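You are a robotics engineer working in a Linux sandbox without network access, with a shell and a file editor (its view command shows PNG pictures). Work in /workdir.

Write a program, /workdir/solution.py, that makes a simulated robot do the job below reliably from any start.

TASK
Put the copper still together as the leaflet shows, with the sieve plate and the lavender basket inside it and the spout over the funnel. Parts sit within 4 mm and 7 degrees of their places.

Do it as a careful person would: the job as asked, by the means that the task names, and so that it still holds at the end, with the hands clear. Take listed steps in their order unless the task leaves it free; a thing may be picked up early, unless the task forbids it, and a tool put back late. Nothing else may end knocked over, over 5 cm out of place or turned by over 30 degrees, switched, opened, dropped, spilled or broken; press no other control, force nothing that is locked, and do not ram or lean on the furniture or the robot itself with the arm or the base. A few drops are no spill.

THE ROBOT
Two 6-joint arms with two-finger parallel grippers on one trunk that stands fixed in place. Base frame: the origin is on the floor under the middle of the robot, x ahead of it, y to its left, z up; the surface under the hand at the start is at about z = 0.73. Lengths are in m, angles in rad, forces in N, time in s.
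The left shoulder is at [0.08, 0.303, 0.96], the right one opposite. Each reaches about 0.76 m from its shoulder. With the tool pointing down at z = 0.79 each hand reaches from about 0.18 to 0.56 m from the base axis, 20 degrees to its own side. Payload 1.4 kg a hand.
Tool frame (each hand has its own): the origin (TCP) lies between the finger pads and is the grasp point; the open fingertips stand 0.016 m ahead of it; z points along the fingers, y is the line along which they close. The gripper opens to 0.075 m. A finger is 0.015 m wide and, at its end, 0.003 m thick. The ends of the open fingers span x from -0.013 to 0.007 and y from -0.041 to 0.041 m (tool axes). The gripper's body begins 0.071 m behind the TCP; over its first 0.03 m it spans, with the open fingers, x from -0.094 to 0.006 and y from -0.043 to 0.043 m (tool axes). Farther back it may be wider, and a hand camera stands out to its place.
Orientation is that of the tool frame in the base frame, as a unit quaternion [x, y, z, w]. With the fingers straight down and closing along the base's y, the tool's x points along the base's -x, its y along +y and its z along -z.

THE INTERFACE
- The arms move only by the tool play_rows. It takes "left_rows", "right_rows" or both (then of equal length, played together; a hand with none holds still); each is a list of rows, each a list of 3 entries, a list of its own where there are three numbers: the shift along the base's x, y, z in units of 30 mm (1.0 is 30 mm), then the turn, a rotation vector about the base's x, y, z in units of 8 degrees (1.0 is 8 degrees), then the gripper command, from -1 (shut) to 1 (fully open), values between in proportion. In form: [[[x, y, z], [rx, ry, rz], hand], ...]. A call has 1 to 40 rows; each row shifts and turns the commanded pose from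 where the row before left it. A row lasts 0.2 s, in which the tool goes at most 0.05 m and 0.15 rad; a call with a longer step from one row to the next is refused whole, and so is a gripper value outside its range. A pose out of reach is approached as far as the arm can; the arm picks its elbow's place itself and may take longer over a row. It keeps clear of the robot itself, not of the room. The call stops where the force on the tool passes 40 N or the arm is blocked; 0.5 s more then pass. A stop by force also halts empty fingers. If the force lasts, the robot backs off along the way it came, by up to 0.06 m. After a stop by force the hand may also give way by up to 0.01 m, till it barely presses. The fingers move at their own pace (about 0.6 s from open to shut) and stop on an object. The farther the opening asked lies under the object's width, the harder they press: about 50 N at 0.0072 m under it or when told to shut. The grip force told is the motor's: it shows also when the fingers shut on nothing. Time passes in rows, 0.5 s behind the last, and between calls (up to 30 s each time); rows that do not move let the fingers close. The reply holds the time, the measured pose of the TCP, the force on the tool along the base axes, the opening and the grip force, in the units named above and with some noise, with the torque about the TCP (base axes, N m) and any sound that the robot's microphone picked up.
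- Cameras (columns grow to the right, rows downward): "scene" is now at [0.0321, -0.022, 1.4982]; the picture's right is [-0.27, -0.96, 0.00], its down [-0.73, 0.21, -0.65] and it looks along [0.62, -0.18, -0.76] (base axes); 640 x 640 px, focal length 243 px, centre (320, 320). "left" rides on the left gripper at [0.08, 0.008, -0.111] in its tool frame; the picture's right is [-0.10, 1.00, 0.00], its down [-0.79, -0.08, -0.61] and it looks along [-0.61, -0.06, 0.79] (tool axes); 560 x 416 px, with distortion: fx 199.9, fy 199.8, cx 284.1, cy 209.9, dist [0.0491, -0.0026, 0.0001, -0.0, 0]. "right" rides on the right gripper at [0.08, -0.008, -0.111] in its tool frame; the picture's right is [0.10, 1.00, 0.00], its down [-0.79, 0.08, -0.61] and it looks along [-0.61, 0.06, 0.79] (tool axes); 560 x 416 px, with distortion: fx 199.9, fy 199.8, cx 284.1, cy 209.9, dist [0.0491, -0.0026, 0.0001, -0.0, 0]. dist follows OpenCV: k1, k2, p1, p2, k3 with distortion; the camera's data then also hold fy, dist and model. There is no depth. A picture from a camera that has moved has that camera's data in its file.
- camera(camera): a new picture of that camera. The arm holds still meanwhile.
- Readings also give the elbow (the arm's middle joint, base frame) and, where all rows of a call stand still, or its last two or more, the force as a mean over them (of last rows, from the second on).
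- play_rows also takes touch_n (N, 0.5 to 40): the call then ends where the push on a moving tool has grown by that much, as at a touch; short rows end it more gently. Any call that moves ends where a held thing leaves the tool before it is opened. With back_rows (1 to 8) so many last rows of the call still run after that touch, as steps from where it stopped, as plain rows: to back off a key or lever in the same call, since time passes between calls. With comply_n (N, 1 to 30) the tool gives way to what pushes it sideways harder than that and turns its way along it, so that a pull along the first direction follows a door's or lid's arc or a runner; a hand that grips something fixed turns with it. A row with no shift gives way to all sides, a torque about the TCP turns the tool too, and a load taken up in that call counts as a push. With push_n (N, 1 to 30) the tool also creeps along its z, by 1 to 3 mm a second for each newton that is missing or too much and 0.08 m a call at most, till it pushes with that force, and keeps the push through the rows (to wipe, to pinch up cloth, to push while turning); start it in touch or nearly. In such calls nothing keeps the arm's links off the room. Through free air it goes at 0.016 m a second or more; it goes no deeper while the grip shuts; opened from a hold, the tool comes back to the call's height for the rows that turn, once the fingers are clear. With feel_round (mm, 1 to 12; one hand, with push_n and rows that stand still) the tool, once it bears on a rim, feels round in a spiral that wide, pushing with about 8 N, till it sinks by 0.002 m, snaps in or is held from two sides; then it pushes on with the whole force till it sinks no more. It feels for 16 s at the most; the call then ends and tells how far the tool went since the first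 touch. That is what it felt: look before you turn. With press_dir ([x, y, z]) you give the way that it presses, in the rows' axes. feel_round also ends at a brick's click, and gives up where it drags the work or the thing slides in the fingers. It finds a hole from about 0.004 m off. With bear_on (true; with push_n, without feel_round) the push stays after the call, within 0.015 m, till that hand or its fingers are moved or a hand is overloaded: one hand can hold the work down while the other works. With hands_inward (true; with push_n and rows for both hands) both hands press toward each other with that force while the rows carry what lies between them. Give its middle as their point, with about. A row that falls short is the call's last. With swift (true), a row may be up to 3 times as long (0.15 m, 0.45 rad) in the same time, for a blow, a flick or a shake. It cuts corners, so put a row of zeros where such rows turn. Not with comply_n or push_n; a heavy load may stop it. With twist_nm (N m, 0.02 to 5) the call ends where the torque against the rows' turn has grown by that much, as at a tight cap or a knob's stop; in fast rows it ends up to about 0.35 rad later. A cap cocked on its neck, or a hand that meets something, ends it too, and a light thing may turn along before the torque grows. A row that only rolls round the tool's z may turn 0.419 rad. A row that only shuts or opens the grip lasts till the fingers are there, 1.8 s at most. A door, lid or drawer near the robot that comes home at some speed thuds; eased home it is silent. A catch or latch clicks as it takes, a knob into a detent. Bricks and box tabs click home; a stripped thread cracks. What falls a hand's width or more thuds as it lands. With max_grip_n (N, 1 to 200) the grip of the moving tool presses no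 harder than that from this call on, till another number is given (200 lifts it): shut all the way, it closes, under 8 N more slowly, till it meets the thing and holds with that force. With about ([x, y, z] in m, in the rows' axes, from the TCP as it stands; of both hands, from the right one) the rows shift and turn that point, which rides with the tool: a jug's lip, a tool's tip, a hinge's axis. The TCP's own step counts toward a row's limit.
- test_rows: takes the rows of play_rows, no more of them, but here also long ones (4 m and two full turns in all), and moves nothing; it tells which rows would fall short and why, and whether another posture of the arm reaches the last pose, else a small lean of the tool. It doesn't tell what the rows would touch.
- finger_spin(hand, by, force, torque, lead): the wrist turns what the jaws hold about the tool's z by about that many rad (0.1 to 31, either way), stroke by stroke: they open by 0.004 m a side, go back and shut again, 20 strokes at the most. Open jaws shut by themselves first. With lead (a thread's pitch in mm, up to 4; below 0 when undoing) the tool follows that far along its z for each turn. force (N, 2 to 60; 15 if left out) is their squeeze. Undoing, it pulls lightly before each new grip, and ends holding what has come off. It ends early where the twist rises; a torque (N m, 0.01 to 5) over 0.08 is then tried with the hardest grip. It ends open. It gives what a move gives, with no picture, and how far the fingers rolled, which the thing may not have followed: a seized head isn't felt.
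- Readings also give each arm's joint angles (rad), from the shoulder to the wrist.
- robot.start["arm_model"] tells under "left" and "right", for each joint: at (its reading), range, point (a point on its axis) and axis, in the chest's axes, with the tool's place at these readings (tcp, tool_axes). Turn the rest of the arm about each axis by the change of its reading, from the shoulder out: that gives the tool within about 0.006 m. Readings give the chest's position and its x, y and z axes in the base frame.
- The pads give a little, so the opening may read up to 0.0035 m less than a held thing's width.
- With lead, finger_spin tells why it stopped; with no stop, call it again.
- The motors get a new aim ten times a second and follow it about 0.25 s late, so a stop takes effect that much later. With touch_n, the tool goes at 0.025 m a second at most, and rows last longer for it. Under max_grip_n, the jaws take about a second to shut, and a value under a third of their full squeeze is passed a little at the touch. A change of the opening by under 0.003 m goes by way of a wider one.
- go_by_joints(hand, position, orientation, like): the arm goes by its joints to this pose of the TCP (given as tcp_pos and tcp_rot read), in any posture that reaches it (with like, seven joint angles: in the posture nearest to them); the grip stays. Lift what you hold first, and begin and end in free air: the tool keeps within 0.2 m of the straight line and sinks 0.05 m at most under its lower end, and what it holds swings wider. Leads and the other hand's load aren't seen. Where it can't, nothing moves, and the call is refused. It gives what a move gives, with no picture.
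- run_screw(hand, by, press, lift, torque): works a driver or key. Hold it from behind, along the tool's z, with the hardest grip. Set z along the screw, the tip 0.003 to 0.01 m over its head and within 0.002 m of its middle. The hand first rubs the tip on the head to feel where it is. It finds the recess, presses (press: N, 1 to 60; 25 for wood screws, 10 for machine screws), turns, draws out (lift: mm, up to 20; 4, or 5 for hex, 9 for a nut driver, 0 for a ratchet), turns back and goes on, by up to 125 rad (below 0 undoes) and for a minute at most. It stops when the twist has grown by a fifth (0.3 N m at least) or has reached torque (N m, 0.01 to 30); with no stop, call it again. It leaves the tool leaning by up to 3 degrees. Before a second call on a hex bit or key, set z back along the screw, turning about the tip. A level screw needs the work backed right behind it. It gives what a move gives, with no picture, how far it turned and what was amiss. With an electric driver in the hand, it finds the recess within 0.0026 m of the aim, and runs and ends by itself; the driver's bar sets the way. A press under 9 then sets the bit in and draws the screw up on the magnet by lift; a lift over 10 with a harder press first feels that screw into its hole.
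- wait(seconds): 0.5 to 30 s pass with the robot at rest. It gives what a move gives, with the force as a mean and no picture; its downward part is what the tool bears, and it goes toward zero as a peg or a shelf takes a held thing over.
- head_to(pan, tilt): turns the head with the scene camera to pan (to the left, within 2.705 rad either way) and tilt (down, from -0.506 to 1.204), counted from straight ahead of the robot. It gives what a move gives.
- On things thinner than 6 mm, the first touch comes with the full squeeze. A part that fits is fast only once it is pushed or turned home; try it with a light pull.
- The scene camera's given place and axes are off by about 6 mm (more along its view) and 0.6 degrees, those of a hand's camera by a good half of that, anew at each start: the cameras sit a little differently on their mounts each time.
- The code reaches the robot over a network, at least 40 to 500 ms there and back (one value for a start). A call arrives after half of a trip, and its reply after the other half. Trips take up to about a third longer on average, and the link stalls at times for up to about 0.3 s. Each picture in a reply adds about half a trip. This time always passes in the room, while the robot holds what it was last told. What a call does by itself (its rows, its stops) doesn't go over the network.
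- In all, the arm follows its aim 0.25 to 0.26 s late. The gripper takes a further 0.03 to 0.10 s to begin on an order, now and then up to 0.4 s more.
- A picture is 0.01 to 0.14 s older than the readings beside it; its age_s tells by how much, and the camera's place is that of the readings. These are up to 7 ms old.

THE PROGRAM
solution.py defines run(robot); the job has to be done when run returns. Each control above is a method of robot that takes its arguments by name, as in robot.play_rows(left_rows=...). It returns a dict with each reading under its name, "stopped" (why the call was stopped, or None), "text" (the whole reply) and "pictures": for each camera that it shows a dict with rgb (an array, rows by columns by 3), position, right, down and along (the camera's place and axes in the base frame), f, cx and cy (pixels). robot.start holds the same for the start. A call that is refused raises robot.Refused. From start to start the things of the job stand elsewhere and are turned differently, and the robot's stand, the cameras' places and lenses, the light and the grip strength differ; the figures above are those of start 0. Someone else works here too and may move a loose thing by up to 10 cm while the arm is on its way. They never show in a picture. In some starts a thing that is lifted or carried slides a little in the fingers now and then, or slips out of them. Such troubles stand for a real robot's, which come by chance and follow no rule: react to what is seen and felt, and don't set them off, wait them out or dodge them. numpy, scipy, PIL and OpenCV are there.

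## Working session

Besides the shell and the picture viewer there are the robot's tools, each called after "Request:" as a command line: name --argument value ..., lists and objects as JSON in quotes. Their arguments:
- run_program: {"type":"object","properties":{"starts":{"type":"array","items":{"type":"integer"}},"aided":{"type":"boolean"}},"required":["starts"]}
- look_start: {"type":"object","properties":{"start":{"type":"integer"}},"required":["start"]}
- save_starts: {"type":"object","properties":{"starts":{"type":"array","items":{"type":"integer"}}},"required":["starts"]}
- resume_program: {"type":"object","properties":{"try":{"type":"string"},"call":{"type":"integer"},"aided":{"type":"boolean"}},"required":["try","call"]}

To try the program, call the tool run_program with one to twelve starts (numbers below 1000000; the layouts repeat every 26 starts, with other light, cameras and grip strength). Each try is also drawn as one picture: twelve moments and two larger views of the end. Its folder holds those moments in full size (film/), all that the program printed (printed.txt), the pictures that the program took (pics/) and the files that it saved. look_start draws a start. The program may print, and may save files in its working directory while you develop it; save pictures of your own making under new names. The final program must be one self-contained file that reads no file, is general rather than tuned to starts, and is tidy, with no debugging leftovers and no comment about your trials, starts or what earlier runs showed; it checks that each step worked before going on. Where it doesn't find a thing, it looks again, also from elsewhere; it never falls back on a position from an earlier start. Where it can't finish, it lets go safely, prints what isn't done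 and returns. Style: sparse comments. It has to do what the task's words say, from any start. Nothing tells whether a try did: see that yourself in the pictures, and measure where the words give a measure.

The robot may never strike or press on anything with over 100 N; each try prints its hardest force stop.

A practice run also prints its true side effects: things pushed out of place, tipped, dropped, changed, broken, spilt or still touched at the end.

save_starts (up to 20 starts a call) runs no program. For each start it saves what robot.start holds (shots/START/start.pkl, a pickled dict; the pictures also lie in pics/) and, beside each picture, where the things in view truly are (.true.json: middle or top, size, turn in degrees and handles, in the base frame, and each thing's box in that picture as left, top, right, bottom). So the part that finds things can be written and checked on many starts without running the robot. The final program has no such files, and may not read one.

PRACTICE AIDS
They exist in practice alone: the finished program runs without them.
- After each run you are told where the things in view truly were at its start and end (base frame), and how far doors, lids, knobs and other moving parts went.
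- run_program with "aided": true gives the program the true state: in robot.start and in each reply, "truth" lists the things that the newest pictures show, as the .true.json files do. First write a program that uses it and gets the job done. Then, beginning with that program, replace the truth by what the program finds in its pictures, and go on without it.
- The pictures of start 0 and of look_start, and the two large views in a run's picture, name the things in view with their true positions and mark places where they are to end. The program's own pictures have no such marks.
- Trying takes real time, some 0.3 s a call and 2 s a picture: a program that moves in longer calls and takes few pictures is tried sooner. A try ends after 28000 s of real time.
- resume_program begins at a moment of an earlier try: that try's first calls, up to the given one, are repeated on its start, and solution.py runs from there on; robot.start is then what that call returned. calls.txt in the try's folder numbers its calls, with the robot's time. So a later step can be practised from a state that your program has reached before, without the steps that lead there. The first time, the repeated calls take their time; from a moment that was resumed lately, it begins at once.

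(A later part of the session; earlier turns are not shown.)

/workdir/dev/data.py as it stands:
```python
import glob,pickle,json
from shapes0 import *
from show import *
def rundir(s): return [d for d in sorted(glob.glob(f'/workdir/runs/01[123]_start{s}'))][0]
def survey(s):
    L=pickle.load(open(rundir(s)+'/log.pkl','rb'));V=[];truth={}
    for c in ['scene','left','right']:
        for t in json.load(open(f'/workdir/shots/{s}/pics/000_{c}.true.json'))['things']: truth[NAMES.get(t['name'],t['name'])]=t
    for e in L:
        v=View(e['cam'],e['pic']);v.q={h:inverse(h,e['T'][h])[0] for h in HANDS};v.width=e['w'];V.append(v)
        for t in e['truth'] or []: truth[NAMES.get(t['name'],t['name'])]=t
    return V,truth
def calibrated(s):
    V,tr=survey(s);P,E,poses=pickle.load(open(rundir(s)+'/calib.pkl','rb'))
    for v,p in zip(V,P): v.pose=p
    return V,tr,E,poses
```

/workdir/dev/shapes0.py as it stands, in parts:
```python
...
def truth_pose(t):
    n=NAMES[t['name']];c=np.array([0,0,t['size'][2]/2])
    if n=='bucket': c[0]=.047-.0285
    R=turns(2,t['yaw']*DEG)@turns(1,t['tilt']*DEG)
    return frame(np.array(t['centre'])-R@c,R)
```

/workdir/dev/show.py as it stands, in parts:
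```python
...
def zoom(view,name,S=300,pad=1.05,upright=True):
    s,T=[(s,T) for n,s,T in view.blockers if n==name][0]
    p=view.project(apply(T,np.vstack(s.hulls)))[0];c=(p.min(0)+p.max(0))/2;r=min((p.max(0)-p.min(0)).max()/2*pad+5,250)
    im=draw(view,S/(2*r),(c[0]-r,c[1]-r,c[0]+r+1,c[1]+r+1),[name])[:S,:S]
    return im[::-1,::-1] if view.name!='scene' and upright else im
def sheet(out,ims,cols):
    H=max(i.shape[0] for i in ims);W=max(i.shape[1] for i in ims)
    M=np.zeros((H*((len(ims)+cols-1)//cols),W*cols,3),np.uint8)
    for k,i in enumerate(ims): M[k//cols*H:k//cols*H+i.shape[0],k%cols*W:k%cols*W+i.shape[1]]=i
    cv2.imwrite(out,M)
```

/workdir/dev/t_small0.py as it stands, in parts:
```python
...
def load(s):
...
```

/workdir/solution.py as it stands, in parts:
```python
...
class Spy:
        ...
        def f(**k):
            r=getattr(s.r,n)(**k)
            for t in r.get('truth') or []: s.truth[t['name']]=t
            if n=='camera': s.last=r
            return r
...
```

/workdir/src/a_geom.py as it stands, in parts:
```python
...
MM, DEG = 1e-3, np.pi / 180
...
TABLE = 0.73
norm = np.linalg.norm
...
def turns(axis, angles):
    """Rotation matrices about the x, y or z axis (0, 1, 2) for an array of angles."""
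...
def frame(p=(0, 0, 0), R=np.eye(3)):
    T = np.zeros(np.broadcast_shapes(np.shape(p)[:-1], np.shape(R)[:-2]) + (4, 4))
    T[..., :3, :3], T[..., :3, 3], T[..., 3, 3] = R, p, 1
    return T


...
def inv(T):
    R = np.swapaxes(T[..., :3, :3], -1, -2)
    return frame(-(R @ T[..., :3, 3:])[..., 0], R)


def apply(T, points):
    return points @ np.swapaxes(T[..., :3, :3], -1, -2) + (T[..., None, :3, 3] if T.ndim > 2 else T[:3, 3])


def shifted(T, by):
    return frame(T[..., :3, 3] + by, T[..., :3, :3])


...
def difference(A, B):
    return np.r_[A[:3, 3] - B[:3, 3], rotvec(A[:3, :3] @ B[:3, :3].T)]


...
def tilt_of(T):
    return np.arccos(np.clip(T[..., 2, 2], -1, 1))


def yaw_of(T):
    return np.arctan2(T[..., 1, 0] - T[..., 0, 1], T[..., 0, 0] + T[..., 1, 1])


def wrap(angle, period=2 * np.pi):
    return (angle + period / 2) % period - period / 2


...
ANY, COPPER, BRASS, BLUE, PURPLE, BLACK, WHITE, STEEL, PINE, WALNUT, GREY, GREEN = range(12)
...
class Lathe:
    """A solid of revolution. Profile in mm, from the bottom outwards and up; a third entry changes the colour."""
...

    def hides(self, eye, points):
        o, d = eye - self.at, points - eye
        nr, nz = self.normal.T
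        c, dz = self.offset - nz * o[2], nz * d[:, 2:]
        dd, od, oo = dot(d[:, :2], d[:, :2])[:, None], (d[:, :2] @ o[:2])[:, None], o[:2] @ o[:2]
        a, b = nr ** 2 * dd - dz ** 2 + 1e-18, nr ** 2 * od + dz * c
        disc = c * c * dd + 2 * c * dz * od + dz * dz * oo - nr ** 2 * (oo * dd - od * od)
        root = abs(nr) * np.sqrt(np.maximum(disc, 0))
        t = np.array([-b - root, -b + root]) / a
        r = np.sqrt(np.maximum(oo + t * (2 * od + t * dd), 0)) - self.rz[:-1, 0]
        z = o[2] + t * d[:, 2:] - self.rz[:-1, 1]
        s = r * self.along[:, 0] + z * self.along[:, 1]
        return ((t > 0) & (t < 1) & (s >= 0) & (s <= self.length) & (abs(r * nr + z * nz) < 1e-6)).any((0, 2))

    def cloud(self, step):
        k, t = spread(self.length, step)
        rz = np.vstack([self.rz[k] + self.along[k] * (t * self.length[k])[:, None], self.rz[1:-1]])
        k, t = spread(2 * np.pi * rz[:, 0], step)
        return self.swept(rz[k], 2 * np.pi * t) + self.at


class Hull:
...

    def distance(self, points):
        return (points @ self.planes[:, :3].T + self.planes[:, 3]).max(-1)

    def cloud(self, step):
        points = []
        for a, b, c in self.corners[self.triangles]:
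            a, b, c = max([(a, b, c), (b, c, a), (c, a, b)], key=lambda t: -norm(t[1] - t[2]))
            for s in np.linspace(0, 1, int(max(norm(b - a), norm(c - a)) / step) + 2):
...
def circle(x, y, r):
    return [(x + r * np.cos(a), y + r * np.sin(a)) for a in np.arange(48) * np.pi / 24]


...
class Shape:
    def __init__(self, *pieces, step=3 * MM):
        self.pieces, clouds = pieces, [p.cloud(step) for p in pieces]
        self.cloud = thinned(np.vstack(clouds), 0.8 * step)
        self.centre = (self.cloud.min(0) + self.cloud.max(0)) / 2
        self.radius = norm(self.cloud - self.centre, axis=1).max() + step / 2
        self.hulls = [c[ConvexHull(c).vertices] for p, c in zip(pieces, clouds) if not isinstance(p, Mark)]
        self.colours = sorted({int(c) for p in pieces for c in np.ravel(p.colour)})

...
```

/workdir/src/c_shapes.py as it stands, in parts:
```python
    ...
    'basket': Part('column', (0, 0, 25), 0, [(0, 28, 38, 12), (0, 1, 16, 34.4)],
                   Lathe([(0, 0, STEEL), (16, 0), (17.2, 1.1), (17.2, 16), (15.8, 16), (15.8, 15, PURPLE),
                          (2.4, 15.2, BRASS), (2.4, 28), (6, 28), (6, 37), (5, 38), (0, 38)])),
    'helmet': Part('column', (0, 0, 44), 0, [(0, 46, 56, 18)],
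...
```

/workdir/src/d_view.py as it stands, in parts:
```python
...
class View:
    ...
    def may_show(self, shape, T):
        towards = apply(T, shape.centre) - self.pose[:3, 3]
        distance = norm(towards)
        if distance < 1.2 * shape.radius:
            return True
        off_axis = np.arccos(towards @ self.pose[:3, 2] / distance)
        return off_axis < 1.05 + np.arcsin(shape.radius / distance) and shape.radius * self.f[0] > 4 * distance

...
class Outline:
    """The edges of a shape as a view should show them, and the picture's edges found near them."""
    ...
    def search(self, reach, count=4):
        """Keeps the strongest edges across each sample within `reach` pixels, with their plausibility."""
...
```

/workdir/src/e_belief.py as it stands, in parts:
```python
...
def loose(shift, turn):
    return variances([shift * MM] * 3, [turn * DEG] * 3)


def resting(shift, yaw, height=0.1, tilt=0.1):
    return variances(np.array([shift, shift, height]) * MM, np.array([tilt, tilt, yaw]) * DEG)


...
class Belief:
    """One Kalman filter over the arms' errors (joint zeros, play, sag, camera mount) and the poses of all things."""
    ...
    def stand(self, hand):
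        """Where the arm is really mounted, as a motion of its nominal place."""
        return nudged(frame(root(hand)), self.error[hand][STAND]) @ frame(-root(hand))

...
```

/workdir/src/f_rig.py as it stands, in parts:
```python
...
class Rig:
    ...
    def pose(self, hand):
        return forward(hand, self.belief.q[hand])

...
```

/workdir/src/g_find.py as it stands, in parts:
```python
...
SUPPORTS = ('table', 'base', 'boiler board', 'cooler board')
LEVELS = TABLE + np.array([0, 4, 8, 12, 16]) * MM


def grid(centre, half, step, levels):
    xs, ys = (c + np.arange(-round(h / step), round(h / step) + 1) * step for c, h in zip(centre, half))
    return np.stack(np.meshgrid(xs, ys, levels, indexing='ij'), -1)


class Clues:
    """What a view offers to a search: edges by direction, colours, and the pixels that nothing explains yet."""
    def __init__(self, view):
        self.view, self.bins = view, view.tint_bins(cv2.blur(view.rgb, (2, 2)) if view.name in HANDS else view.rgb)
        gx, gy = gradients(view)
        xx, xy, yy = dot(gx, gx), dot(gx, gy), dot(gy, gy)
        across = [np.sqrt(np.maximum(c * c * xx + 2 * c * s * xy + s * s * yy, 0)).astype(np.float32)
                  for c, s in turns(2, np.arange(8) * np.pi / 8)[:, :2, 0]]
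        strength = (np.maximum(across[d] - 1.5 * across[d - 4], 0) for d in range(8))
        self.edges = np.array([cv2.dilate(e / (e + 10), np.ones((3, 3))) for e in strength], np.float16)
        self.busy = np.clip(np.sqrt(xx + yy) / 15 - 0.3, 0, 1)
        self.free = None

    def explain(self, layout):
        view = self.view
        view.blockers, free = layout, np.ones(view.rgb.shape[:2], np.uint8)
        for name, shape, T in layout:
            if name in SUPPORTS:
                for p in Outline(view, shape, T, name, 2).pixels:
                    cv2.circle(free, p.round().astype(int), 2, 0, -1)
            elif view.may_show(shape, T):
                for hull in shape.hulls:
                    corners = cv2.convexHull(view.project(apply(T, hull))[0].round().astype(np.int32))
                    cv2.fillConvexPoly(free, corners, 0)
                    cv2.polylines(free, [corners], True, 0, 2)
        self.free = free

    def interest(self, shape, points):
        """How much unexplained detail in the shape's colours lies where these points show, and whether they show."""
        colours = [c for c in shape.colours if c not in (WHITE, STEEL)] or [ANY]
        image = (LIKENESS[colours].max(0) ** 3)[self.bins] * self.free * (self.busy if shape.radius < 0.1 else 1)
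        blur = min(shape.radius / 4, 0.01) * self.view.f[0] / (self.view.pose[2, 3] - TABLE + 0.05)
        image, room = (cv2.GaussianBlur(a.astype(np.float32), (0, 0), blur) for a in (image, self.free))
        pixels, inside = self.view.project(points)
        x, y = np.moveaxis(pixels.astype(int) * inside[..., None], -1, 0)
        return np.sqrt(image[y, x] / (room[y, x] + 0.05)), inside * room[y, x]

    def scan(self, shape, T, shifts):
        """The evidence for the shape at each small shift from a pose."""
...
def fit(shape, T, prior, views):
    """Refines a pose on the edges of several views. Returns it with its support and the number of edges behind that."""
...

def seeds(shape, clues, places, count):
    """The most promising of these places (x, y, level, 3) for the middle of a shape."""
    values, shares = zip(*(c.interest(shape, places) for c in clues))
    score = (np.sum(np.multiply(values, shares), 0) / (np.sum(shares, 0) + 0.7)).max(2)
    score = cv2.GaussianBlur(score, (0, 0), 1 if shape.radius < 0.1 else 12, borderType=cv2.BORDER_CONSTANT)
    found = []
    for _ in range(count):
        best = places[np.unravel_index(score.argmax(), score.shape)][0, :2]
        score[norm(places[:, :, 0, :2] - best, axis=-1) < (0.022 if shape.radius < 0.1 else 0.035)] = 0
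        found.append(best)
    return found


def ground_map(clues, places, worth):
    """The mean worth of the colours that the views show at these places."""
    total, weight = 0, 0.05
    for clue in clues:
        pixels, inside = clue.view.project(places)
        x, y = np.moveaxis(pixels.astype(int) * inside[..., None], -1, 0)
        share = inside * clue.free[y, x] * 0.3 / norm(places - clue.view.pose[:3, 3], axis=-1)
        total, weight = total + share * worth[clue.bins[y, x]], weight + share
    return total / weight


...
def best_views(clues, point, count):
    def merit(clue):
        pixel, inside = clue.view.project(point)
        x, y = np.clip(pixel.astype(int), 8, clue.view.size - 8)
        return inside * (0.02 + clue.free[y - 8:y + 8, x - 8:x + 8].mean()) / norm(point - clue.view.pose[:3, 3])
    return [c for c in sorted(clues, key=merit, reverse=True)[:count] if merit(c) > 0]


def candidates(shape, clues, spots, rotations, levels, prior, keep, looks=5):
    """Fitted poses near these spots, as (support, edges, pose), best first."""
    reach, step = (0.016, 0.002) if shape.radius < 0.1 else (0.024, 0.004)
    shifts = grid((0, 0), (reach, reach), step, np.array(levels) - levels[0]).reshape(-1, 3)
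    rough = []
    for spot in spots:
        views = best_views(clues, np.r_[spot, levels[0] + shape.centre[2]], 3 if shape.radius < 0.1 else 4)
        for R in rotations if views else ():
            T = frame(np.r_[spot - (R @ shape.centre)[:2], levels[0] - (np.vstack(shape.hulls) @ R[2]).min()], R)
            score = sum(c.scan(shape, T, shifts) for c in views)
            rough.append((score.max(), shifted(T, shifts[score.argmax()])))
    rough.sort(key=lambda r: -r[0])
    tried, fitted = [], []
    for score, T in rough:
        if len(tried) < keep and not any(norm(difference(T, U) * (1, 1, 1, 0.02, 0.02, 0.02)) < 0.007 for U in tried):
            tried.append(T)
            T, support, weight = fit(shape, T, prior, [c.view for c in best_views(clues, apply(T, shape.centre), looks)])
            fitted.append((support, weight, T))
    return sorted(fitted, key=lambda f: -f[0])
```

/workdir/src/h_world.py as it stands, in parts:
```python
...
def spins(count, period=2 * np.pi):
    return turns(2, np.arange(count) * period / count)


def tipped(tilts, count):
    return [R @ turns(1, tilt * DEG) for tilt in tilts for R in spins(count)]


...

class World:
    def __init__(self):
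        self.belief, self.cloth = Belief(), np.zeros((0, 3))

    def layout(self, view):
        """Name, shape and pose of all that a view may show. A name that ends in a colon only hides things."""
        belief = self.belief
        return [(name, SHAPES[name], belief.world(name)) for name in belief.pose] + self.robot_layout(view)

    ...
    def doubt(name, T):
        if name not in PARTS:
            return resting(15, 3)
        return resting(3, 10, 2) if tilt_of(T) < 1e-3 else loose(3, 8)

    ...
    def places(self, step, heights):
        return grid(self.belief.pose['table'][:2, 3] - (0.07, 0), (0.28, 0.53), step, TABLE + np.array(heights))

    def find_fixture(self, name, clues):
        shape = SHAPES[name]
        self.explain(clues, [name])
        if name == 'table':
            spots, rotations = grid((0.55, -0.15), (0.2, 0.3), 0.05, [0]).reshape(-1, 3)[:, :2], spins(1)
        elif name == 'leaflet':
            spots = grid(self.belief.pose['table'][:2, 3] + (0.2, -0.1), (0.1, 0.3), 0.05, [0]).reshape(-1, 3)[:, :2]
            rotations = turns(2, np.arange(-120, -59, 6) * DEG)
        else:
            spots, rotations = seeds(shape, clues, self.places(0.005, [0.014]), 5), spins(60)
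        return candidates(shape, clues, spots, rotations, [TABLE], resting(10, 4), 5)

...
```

```bash
cd /workdir; python - <<'E'
p='src/g_find.py';s=open(p).read()
s=s.replace('''LEVELS = TABLE + np.array([0, 4, 8, 12, 16]) * MM
''','''TELLTALES = (WALNUT, PURPLE, BLUE, COPPER, BRASS, BLACK, PINE, WHITE)
''')
s=s.replace('''        self.free = None

''','''        self.green = cv2.blur(LIKENESS[GREEN][self.bins], (5, 5)) > 0.7
        self.free, self.maps = None, {}

''')
s=s.replace("view.blockers, free = layout, np.ones(view.rgb.shape[:2], np.uint8)","view.blockers, free = layout, 1 - cv2.dilate(self.green.astype(np.uint8), np.ones((5, 5)))")
s=s.replace('''        colours = [c for c in shape.colours if c not in (WHITE, STEEL)] or [ANY]
        image = (LIKENESS[colours].max(0) ** 3)[self.bins] * self.free * (self.busy if shape.radius < 0.1 else 1)
''','''        colour = next(c for c in TELLTALES if c in shape.colours)
        image = (LIKENESS[colour] ** 3)[self.bins] * self.free * (1 if colour == WALNUT else 0.15 + self.busy)
''')
s=s.replace("        self.free, self.maps = None, {}\n","        self.free = None\n")
i=s.index("def seeds");j=s.index("def ground_map")
s=s[:i]+'''def seeds(shape, clues, places, count, tried=()):
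    """The most promising of these places (x, y, level, 3) for the middle of a shape."""
    values, shares = zip(*(c.interest(shape, places) for c in clues))
    score = (np.sum(np.multiply(values, shares), 0) / (np.sum(shares, 0) + 0.7)).max(2)
    score = cv2.GaussianBlur(score, (0, 0), 70 * shape.radius, borderType=cv2.BORDER_CONSTANT)
    found = list(tried)
    for k in range(len(tried) + count):
        if k >= len(tried):
            found.append(places[np.unravel_index(score.argmax(), score.shape)][0, :2])
        score[norm(places[:, :, 0, :2] - found[k], axis=-1) < 0.012 + min(shape.radius / 3, 0.025)] = -1
    return found[len(tried):]


'''+s[j:]
i=s.index("def candidates")
s=s[:i]+'''def candidates(shape, clues, spots, rotations, floors, prior, keep, looks=5):
    """Fitted poses near these spots, as (support, edges, pose), best first."""
    reach, step = (0.012 + shape.radius / 5, 0.002) if shape.radius < 0.1 else (0.024, 0.004)
    rough, corners = [], np.vstack(shape.hulls)
    for spot in spots:
        shifts = grid((0, 0), (reach, reach), step, floors(spot)).reshape(-1, 3)
        views = best_views(clues, np.r_[spot, TABLE + shape.centre[2]], 3 if shape.radius < 0.1 else 4)
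        for R in rotations if views else ():
            T = frame(np.r_[spot - (R @ shape.centre)[:2], TABLE - (corners @ R[2]).min()], R)
            score = sum(c.scan(shape, T, shifts) for c in views)
            rough.append((score.max(), shifted(T, shifts[score.argmax()])))
    rough.sort(key=lambda r: -r[0])
    tried, fitted = [], []
    for score, T in rough:
        if len(tried) < keep and not any(norm(difference(T, U) * (1, 1, 1, 0.02, 0.02, 0.02)) < 0.007 for U in tried):
            tried.append(T)
            T, support, weight = fit(shape, T, prior, [c.view for c in best_views(clues, apply(T, shape.centre), looks)])
            fitted.append((support, weight, T))
    return sorted(fitted, key=lambda f: -f[0])
'''
open(p,'w').write(s)

p='src/a_geom.py';s=open(p).read()
s=s.replace('''        self.hulls = [c[ConvexHull(c).vertices] for p, c in zip(pieces, clouds) if not isinstance(p, Mark)]
''','''        hulls = [ConvexHull(c) for p, c in zip(pieces, clouds) if not isinstance(p, Mark)]
        self.hulls, self.planes = [h.points[h.vertices] for h in hulls], [h.equations for h in hulls]
''')
s=s.replace('''    def hides(self, eye, points):
        hidden = np.zeros(len(points), bool)
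        near''','''    def distance(self, points):
        """Roughly how far points lie outside the convex pieces."""
        return np.min([(points @ planes[:, :3].T + planes[:, 3]).max(-1) for planes in self.planes], 0)

    def hides(self, eye, points):
        hidden = np.zeros(len(points), bool)
        near''')
open(p,'w').write(s)

p='src/h_world.py';s=open(p).read()
s=s.replace("rotations, [TABLE], resting","rotations, lambda spot: [0], resting")
i=s.index("def tipped");j=s.index("class World")
s=s[:i]+'''FLOORS = {'boiler board': (0.012, 0.008), 'cooler board': (0.016, 0.004), 'base': (0.016,)}
SLOTS = {'pillar': (-0.07, -0.105, 0), 'swan': (0, 0.112, 0)}  # their holders on the cooler board
TUB = Shape(PARTS['bucket'].shape.pieces[0])


@functools.cache
def attitudes(name, upright):
    """The rotations in which a part is looked for: standing, or else leaning and lying."""
    if upright:
        return spins(24) if name == 'swan' else spins(6, np.pi / 2) if name == 'pillar' else spins(1)
    if name == 'swan':
        return [R @ turns(0, side * np.pi / 2) for side in (1, -1) for R in spins(24)]
    shape, angles = TUB if name == 'bucket' else SHAPES[name], np.arange(0, 181, 2)
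    heights = ((shape.cloud.mean(0) - np.vstack(shape.hulls)) @ turns(1, angles * DEG)[:, 2].T).max(0)
    tilts = [20, 40] + [a for k, a in enumerate(angles) if a > 50 and heights[k] <= heights[k - 6:k + 7].min()]
    return [R @ turns(1, tilt * DEG) for tilt in tilts for R in spins(max(int(20 * np.sin(tilt * DEG)), 1))]


'''+s[j:]
s+='''
    def floors(self, spot):
        """The heights above the table at which a thing may stand near a spot."""
        heights, inside = [], False
        for name in FLOORS.keys() & self.belief.pose.keys():
            beyond = (abs(apply(inv(self.belief.pose[name]), np.r_[spot, 0])) - SHAPES[name].cloud.max(0))[:2].max()
            heights += FLOORS[name] * int(beyond < 0.025)
            inside |= beyond < -0.025
        return sorted(set(heights + [0] * (not inside)))

    def collides(self, name, T):
        points = apply(T, SHAPES[name].cloud[::7])
        return any(norm(apply(U, SHAPES[n].centre) - points.mean(0)) < 0.1
                   and (SHAPES[n].distance(apply(inv(U), points)) < -2 * MM).mean() > 0.05
                   for n, U in self.belief.pose.items() if n in PARTS and n != name and n not in self.belief.holder)

    def polish(self, name, T, clues):
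        """Fits a part once more, finds the bucket's spout, and sets it straight if it seems to stand."""
        shape = SHAPES[name]
        clues = best_views(clues, apply(T, shape.centre), 6)
        if name == 'bucket':
            options = [T @ frame(R=R) for R in spins(60)]
            T = max(options, key=lambda U: sum(c.scan(shape, U, np.zeros((1, 3)))[0] for c in clues))
        T, support, _ = fit(shape, T, loose(3, 6), [c.view for c in clues])
        if tilt_of(T) < 4 * DEG:
            T = frame(apply(T, shape.centre), turns(2, yaw_of(T))) @ frame(-shape.centre)
        return T, support

    def find_parts(self, names, clues):
        """Accepts the clearest finds first, so that their pixels no longer mislead the search for the rest."""
        belief, tried, pool = self.belief, {(name, upright): [] for name in names for upright in (True, False)}, []
        for upright, count, bar in ((True, 2, 0.56), (True, 2, 0.56), (True, 3, 0.53), (False, 2, 0.5), (True, 6, 0.47),
                                    (False, 3, 0.44), (False, 3, 0.38)):
            missing = [name for name in names if name not in belief.pose]
            if missing:
                self.explain(clues)
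            for name in missing:
                shape, before = TUB if name == 'bucket' else SHAPES[name], tried[name, upright]
                if name in SLOTS and upright and not before and 'cooler board' in belief.pose:
                    spots = [apply(belief.pose['cooler board'], np.array(SLOTS[name]))[:2]]
                else:
                    heights = shape.centre[2] + np.array([0, 0.014] if upright else [-0.01, 0.004])
                    spots = seeds(shape, clues, self.places(0.005, heights), count, before)
                before += spots
                found = candidates(shape, clues, spots, attitudes(name, upright), self.floors, loose(3, 6), count + 1)
                pool += [(support, name, T) for support, _, T in found if support > 0.3]
            for support, name, T in sorted(pool, key=lambda entry: -entry[0]):
                if support > bar - 0.08 and name not in belief.pose and not self.collides(name, T):
                    T, better = self.polish(name, T, clues)
                    if max(support, better) > bar:
                        belief.put(name, T, self.doubt(name, T))
                        self.log[name] = (support, better, bar)
'''
s=s.replace("self.belief, self.cloth = Belief(), np.zeros((0, 3))","self.belief, self.cloth, self.log = Belief(), np.zeros((0, 3)), {}")
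open(p,'w').write(s)
E
cd dev; cat > t_small.py <<'E'
from t_small0 import *
for s in map(int,sys.argv[1:]):
    V,tr,W,G=load(s);C=[Clues(v) for v in V];t0=time.time();B=W.belief
    W.find_parts(list(PARTS),C);out='%2d %.0fs'%(s,time.time()-t0)
    for n in PARTS:
        if n not in B.pose: out+=' | %s T%d MISSING'%(n,tr[n]['tilt']);continue
        T=B.pose[n];U=G@truth_pose(tr[n]);sh=SHAPES[n]
        e=norm(apply(T,sh.centre)-apply(U,sh.centre))*1e3 if not tr[n]['tilt'] or n!='bucket' else norm(apply(T,sh.centre)-apply(G,np.array(tr[n]['centre'])))*1e3
        a=tilt_of(T)/DEG;y=wrap(yaw_of(T)-yaw_of(U),2*np.pi/max(PARTS[n].ways,1))/DEG*(PARTS[n].ways>0 and not tr[n]['tilt'])
        if e>6 or abs(a-tr[n]['tilt'])>3 or abs(y)>4 or W.log[n][2]<.5: out+=' | %s e%.0f t%.0f/%d y%.0f s%.2f %.2f'%(n,e,a,tr[n]['tilt'],y,*W.log[n][:2])
    print(out,flush=True)
    pickle.dump((B,W.log),open(rundir(s)+'/stage2.pkl','wb'))
E
export OMP_NUM_THREADS=1; (python t_small.py $(seq 0 12) > /tmp/o1 2>&1 &  python t_small.py $(seq 13 25) > /tmp/o2 2>&1; wait); cat /tmp/o1 /tmp/o2
```

```text
 0 17s | flask e7 t0/0 y0 s0.65 0.65 | sieve e4 t25/41 y-0 s0.42 0.49
 1 24s | burner e7 t0/0 y-0 s0.57 0.56 | sieve e6 t0/0 y-0 s0.60 0.60 | basket e6 t4/0 y-0 s0.54 0.54
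 2 40s | bucket e2 t0/0 y-0 s0.62 0.65 | sieve T0 MISSING | column e2 t0/0 y-0 s0.58 0.57 | thermometer e236 t60/0 y0 s0.44 0.50
 3 32s | burner e10 t20/90 y0 s0.42 0.44 | bucket e5 t0/0 y4 s0.47 0.56 | coil e4 t19/22 y-0 s0.61 0.62 | sieve T0 MISSING | basket e1 t0/0 y0 s0.43 0.43 | thermometer e7 t0/0 y-0 s0.65 0.65
 4 21s | basket e1 t0/0 y-0 s0.46 0.45
 5 21s | basket e2 t0/0 y0 s0.45 0.43
 6 27s | sieve e1 t0/0 y-0 s0.60 0.60 | thermometer e1 t0/0 y0 s0.68 0.68
 7 22s | stove e7 t12/13 y-0 s0.63 0.63 | sieve e2 t0/0 y0 s0.66 0.66 | basket e3 t0/0 y-0 s0.46 0.45
 8 39s | funnel e4 t5/0 y-0 s0.68 0.68 | sieve e3 t0/0 y-0 s0.66 0.66 | thermometer e5 t7/0 y0 s0.51 0.51
 9 45s | burner e3 t142/131 y-0 s0.53 0.53 | bucket e3 t7/0 y-10 s0.51 0.54 | sieve e1 t42/43 y0 s0.63 0.64 | basket e2 t0/0 y-0 s0.39 0.39 | thermometer e1 t5/0 y-0 s0.62 0.59
10 11s
11 24s | funnel T0 MISSING | sieve e1 t0/0 y0 s0.66 0.64
12 34s | sieve T0 MISSING | column e3 t0/0 y0 s0.63 0.63 | basket e1 t8/8 y-0 s0.42 0.41
13 25s | funnel e1 t4/0 y0 s0.60 0.60 | sieve e3 t0/0 y0 s0.58 0.57 | basket e2 t0/0 y0 s0.49 0.49
14 31s | basket e2 t0/0 y0 s0.42 0.41
15 27s | flask e7 t96/90 y0 s0.66 0.65 | basket e2 t0/0 y0 s0.47 0.48 | thermometer e2 t5/0 y-0 s0.69 0.69
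16 23s | basket e4 t0/0 y-0 s0.41 0.41
17 21s | basket T116 MISSING
18 32s | sieve e3 t0/0 y-0 s0.62 0.61 | basket e1 t0/0 y-0 s0.41 0.40 | thermometer e3 t5/0 y0 s0.62 0.62
19 31s | burner e8 t93/90 y0 s0.47 0.50 | bucket e5 t15/0 y14 s0.64 0.65 | sieve e5 t0/0 y-0 s0.56 0.56 | basket e2 t0/0 y-0 s0.49 0.47
20 26s | sieve e2 t0/0 y-0 s0.70 0.70 | basket e1 t0/0 y0 s0.50 0.48 | thermometer e4 t4/0 y0 s0.62 0.63
21 21s | bucket e2 t0/0 y-5 s0.51 0.67 | thermometer e1 t5/0 y-0 s0.71 0.70
22 25s
23 42s | bucket e1 t0/0 y1 s0.67 0.65 | coil e2 t0/0 y0 s0.61 0.62 | sieve e3 t0/0 y0 s0.66 0.66 | basket e6 t0/0 y0 s0.43 0.42
24 40s | bucket e2 t0/0 y2 s0.55 0.59 | sieve e3 t6/0 y0 s0.53 0.53 | column e1 t0/0 y-0 s0.56 0.55 | helmet e2 t10/0 y-0 s0.61 0.62 | thermometer e1 t0/0 y0 s0.52 0.53
25 34s | burner e2 t0/0 y-0 s0.51 0.46 | bucket e3 t91/90 y-0 s0.53 0.52 | sieve T0 MISSING
```

```bash
cd /workdir/dev; cat > t_seed.py <<'E'
from t_small0 import *
ims=[]
for a in sys.argv[1:]:
    s,n=a.split(':');s=int(s)
    V,tr,W,G=load(s);C=[Clues(v) for v in V];W.belief=pickle.load(open(rundir(s)+'/stage2.pkl','rb'))[0];W.explain(C,[n])
    sh=SHAPES[n];P=W.places(0.005,sh.centre[2]+np.array([0,.014]))
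    values, shares = zip(*(c.interest(sh, P) for c in C))
    score = (np.sum(np.multiply(values, shares), 0) / (np.sum(shares, 0) + 0.7)).max(2)
    im=cv2.cvtColor(cv2.resize((np.clip(score/score.max(),0,1)*255).astype(np.uint8),None,fx=3,fy=3),cv2.COLOR_GRAY2BGR)
    for m in PARTS:
        c=(apply(G,np.array(tr[m]['centre']))-P[0,0,0])/.005*3+1
        cv2.circle(im,(int(c[1]),int(c[0])),12,(0,0,255) if m==n else (0,160,0),1)
    ims.append(np.ascontiguousarray(im[::-1,::-1]))
sheet('../pics/a.png',ims,2)
E
python t_seed.py 2:sieve 3:sieve 2:thermometer 11:funnel 17:basket 25:sieve
cat > t_zoom.py <<'E'
from t_small0 import *
ims=[]
for a in sys.argv[1:]:
    s,n=a.split(':');s=int(s)
    V,tr,W,G=load(s);C=[Clues(v) for v in V];W.belief=B=pickle.load(open(rundir(s)+'/stage2.pkl','rb'))[0]
    if n not in B.pose: B.pose[n]=G@truth_pose(tr[n])
    W.explain(C,[n]);cs=best_views(C,apply(B.pose[n],SHAPES[n].centre),5);W.explain(C)
    for c in cs:
        im=zoom(c.view,n,260).copy();o=Outline(c.view,SHAPES[n],B.pose[n],n)
        cv2.putText(im,'%s %.2f'%(a,o.search(3).support() if len(o) else -1),(3,15),0,.5,(0,255,255),1);ims.append(im)
    ims+=[np.zeros((260,260,3),np.uint8)]*(5-len(cs))
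sheet('../pics/b.png',ims,5)
E
python t_zoom.py 14:basket 17:basket 11:funnel 3:burner 0:sieve
```

```text
(no output)
```

View /workdir/pics/a.png

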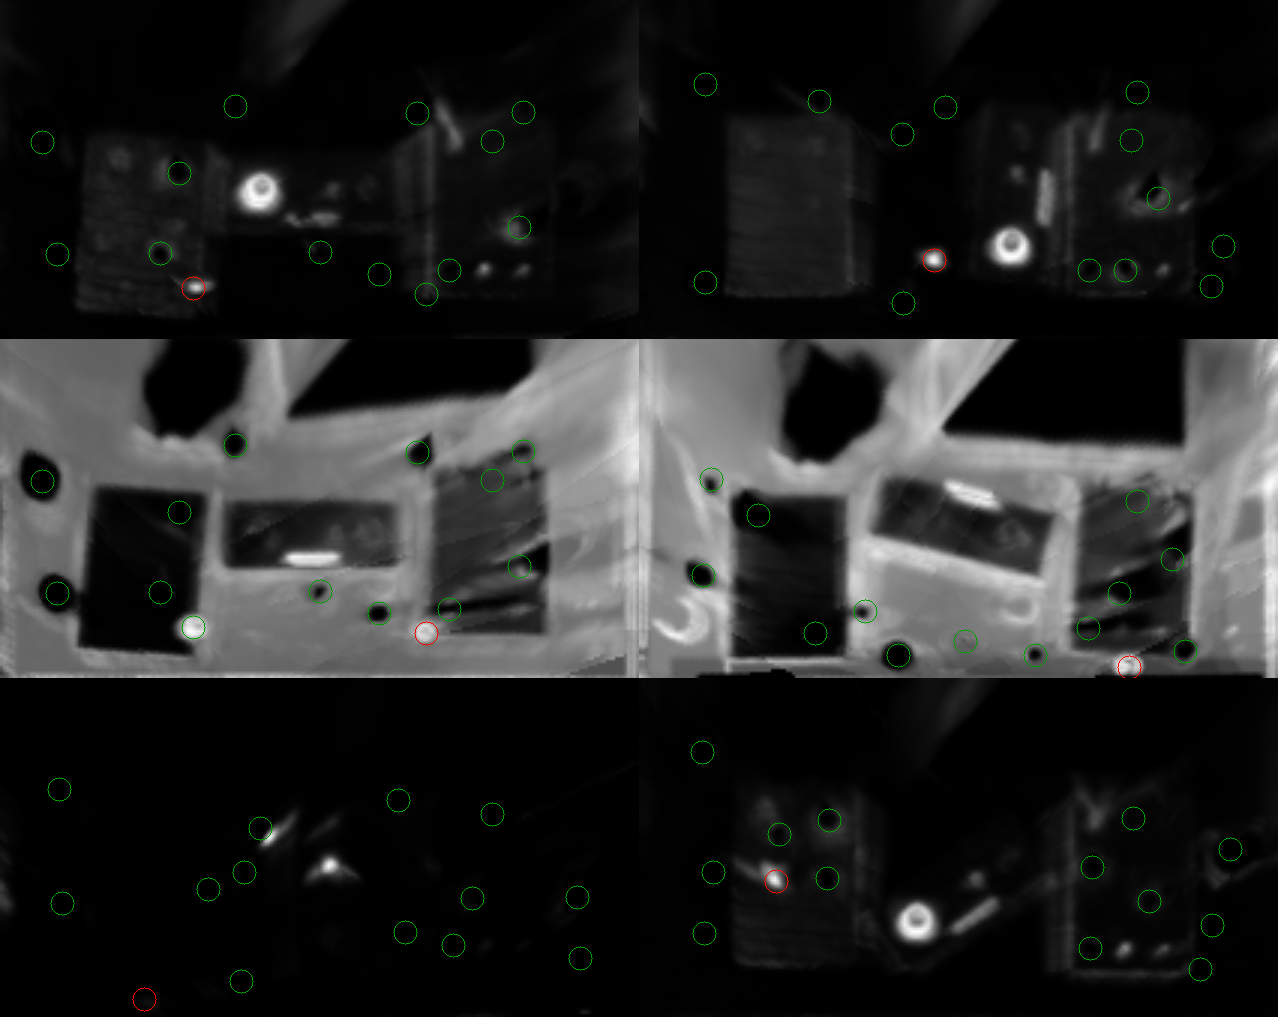

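View /workdir/pics/b.png

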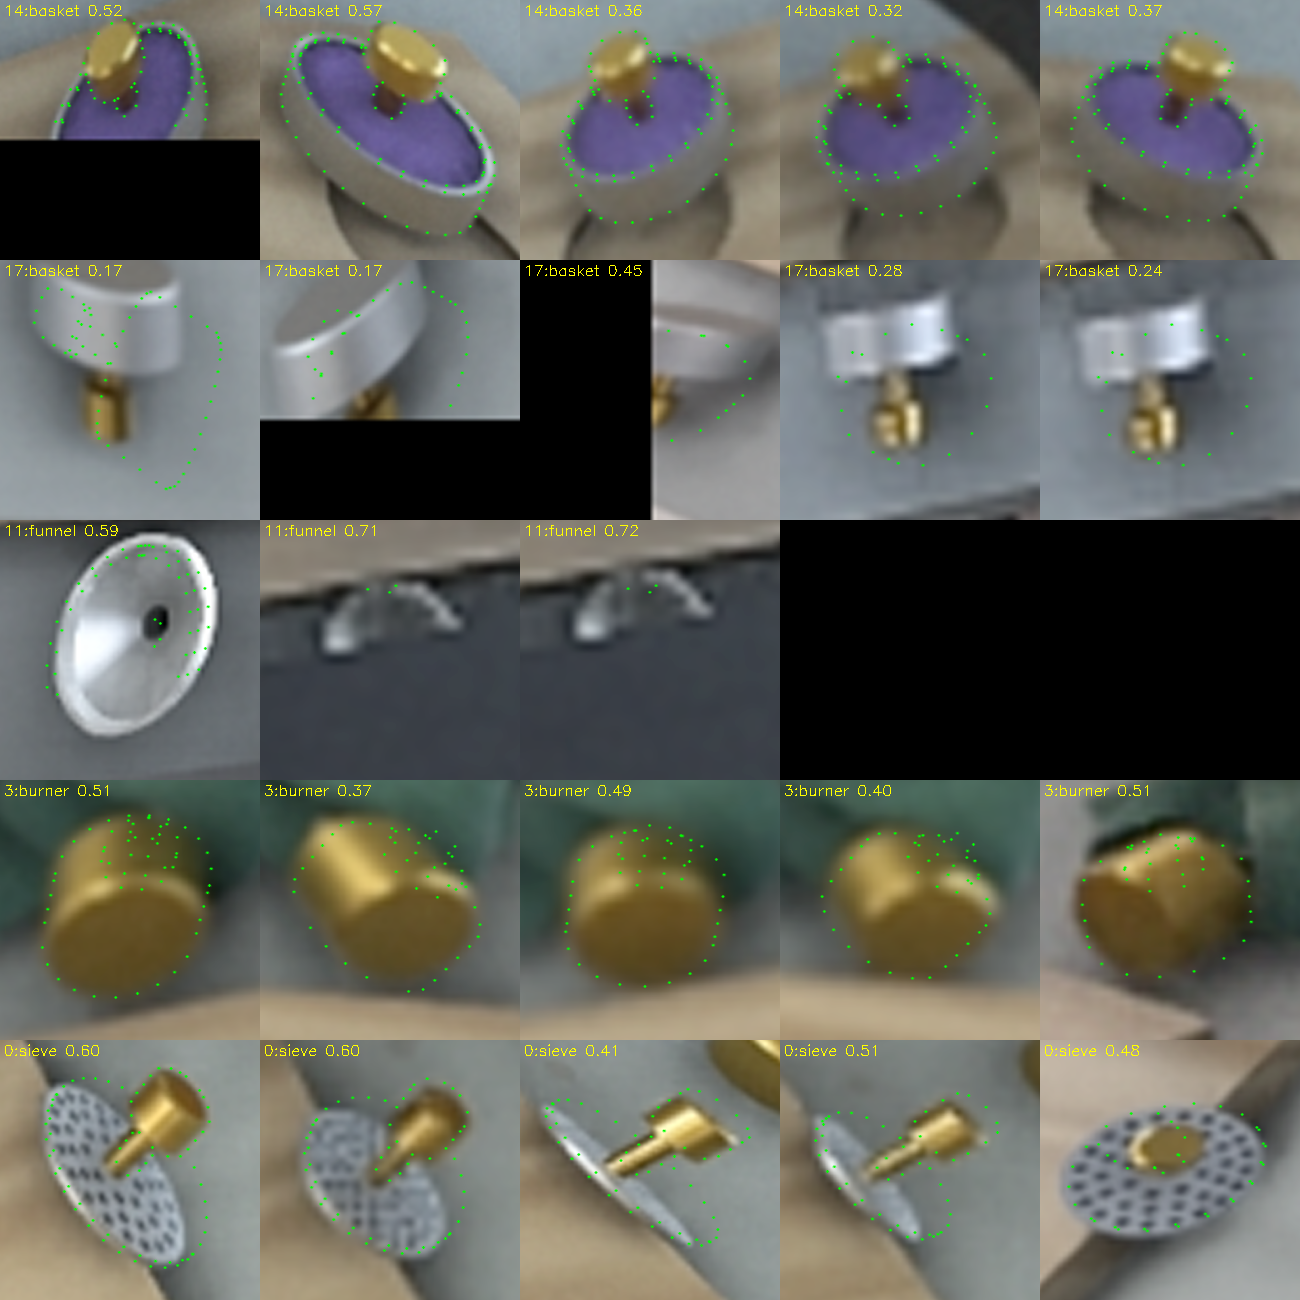

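```bash
cd /workdir; python - <<'E'
p='src/g_find.py';s=open(p).read()
s=s.replace('''TELLTALES = (WALNUT, PURPLE, BLUE, COPPER, BRASS, BLACK, PINE, WHITE)
''','''TELLTALES = ({WALNUT}, {COPPER}, {PURPLE, BLUE, BRASS}, {BLACK, PINE, WHITE})
''')
s=s.replace('''                    cv2.circle(free, p.round().astype(int), 2, 0, -1)
            elif view.may_show(shape, T):
                for hull in shape.hulls:
''','''                    cv2.circle(free, p.round().astype(int), 2, 0, -1)
            if view.may_show(shape, T):
                for hull in shape.hulls[name in SUPPORTS:]:
''')
s=s.replace('''        colour = next(c for c in TELLTALES if c in shape.colours)
        image = (LIKENESS[colour] ** 3)[self.bins] * self.free * (1 if colour == WALNUT else 0.15 + self.busy)
''','''        colours = next(list(c & shape.colours) for c in TELLTALES if c & shape.colours)
        detail = 1 if WALNUT in colours else self.busy + 0.15 * (1 - LIKENESS[[GREY, PINE]].max(0)[self.bins])
        image = (LIKENESS[colours].max(0) ** 3)[self.bins] * self.free * detail
''')
i=s.index("    found = list(tried)");j=s.index("def ground_map")
s=s[:i]+'''    found = []
    while len(found) < count and score.max() > 0:
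        best = places[np.unravel_index(score.argmax(), score.shape)][0, :2]
        score[norm(places[:, :, 0, :2] - best, axis=-1) < 0.015 + min(shape.radius / 3, 0.02)] = 0
        if all(norm(best - spot) > 0.008 for spot in tried):
            found.append(best)
    return found


'''+s[j:]
open(p,'w').write(s)

p='src/a_geom.py';s=open(p).read()
s=s.replace('''        hulls = [ConvexHull(c) for p, c in zip(pieces, clouds) if not isinstance(p, Mark)]
''','''        hulls = [ConvexHull(np.vstack([c, c - 0.1 * MM * Z]) if isinstance(p, Mark) else c) for p, c in zip(pieces, clouds)]
''')
s=s.replace("self.colours = sorted({int(c) for p in pieces for c in np.ravel(p.colour)})","self.colours = {int(c) for p in pieces for c in np.ravel(p.colour)}")
open(p,'w').write(s)

p='src/c_shapes.py';s=open(p).read()
s=s.replace('''Lathe([(0, 0, STEEL), (16, 0), (17.2, 1.1), (17.2, 16), (15.8, 16), (15.8, 15, PURPLE),
                          (2.4, 15.2, BRASS), (2.4, 28), (6, 28), (6, 37), (5, 38), (0, 38)])),''','''Lathe([(0, 0, ANY), (16, 0), (17.2, 1.1), (17.2, 16), (15.8, 15.8, PURPLE), (2.4, 15.2, ANY),
                          (2.4, 28, BRASS), (6, 28), (6, 37), (5, 38), (0, 38)], vague=[5])),''')
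open(p,'w').write(s)

p='src/h_world.py';s=open(p).read()
i=s.index("        T, support, _ = fit(shape, T, loose(3, 6)");j=s.index("    def find_parts")
s=s[:i]+'''        views = [c.view for c in clues]
        T, support, _ = fit(shape, T, loose(3, 10), views)
        if tilt_of(T) < 20 * DEG:
            U, standing, _ = fit(shape, straightened(shape, T), resting(3, 10, 3), views)
            if standing > support - 0.04 or tilt_of(T) < 4 * DEG:
                return straightened(shape, U), standing
        return T, support

'''+s[j:]
s=s.replace('''class World:''','''def straightened(shape, T):
    return frame(apply(T, shape.centre), turns(2, yaw_of(T))) @ frame(-shape.centre)


class World:''')
s=s.replace("self.floors, loose(3, 6), count + 1)","self.floors,\n                                   loose(3, 6 if upright else 12), count + 1)")
open(p,'w').write(s)
E
cd dev; export OMP_NUM_THREADS=1; (python t_small.py $(seq 0 12) > /tmp/o1 2>&1 &  python t_small.py $(seq 13 25) > /tmp/o2 2>&1; wait); cat /tmp/o1 /tmp/o2
```

```text
 0 18s | flask e8 t0/0 y0 s0.66 0.63
 1 22s | burner e6 t0/0 y-0 s0.57 0.56
 2 35s | bucket e2 t0/0 y-1 s0.62 0.64 | sieve e2 t0/0 y-0 s0.60 0.58 | column e2 t0/0 y-0 s0.58 0.56 | thermometer e1 t0/0 y0 s0.63 0.63
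 3 29s | burner e2 t92/90 y0 s0.59 0.64 | coil e6 t19/22 y-0 s0.56 0.60 | thermometer e7 t0/0 y-0 s0.65 0.65
 4 15s
 5 16s
 6 18s
 7 15s | stove e7 t12/13 y-0 s0.63 0.63
 8 26s | thermometer e7 t0/0 y0 s0.52 0.49
 9 27s | burner e8 t105/131 y0 s0.53 0.55
10 14s
11 13s | funnel e8 t0/0 y-0 s0.59 0.63
12 20s | sieve e1 t0/0 y0 s0.61 0.62
13 22s
14 20s
15 24s | flask e7 t96/90 y0 s0.66 0.65
16 15s
17 18s
18 20s
19 24s | burner e9 t96/90 y0 s0.48 0.45
20 15s
21 17s
22 19s
23 33s | bucket e1 t0/0 y1 s0.66 0.66 | basket e8 t0/0 y0 s0.52 0.47
24 35s | bucket e2 t0/0 y3 s0.55 0.58 | column e1 t0/0 y-0 s0.56 0.55 | thermometer e1 t0/0 y-0 s0.38 0.52
25 26s | bucket e3 t91/90 y-0 s0.52 0.53
```

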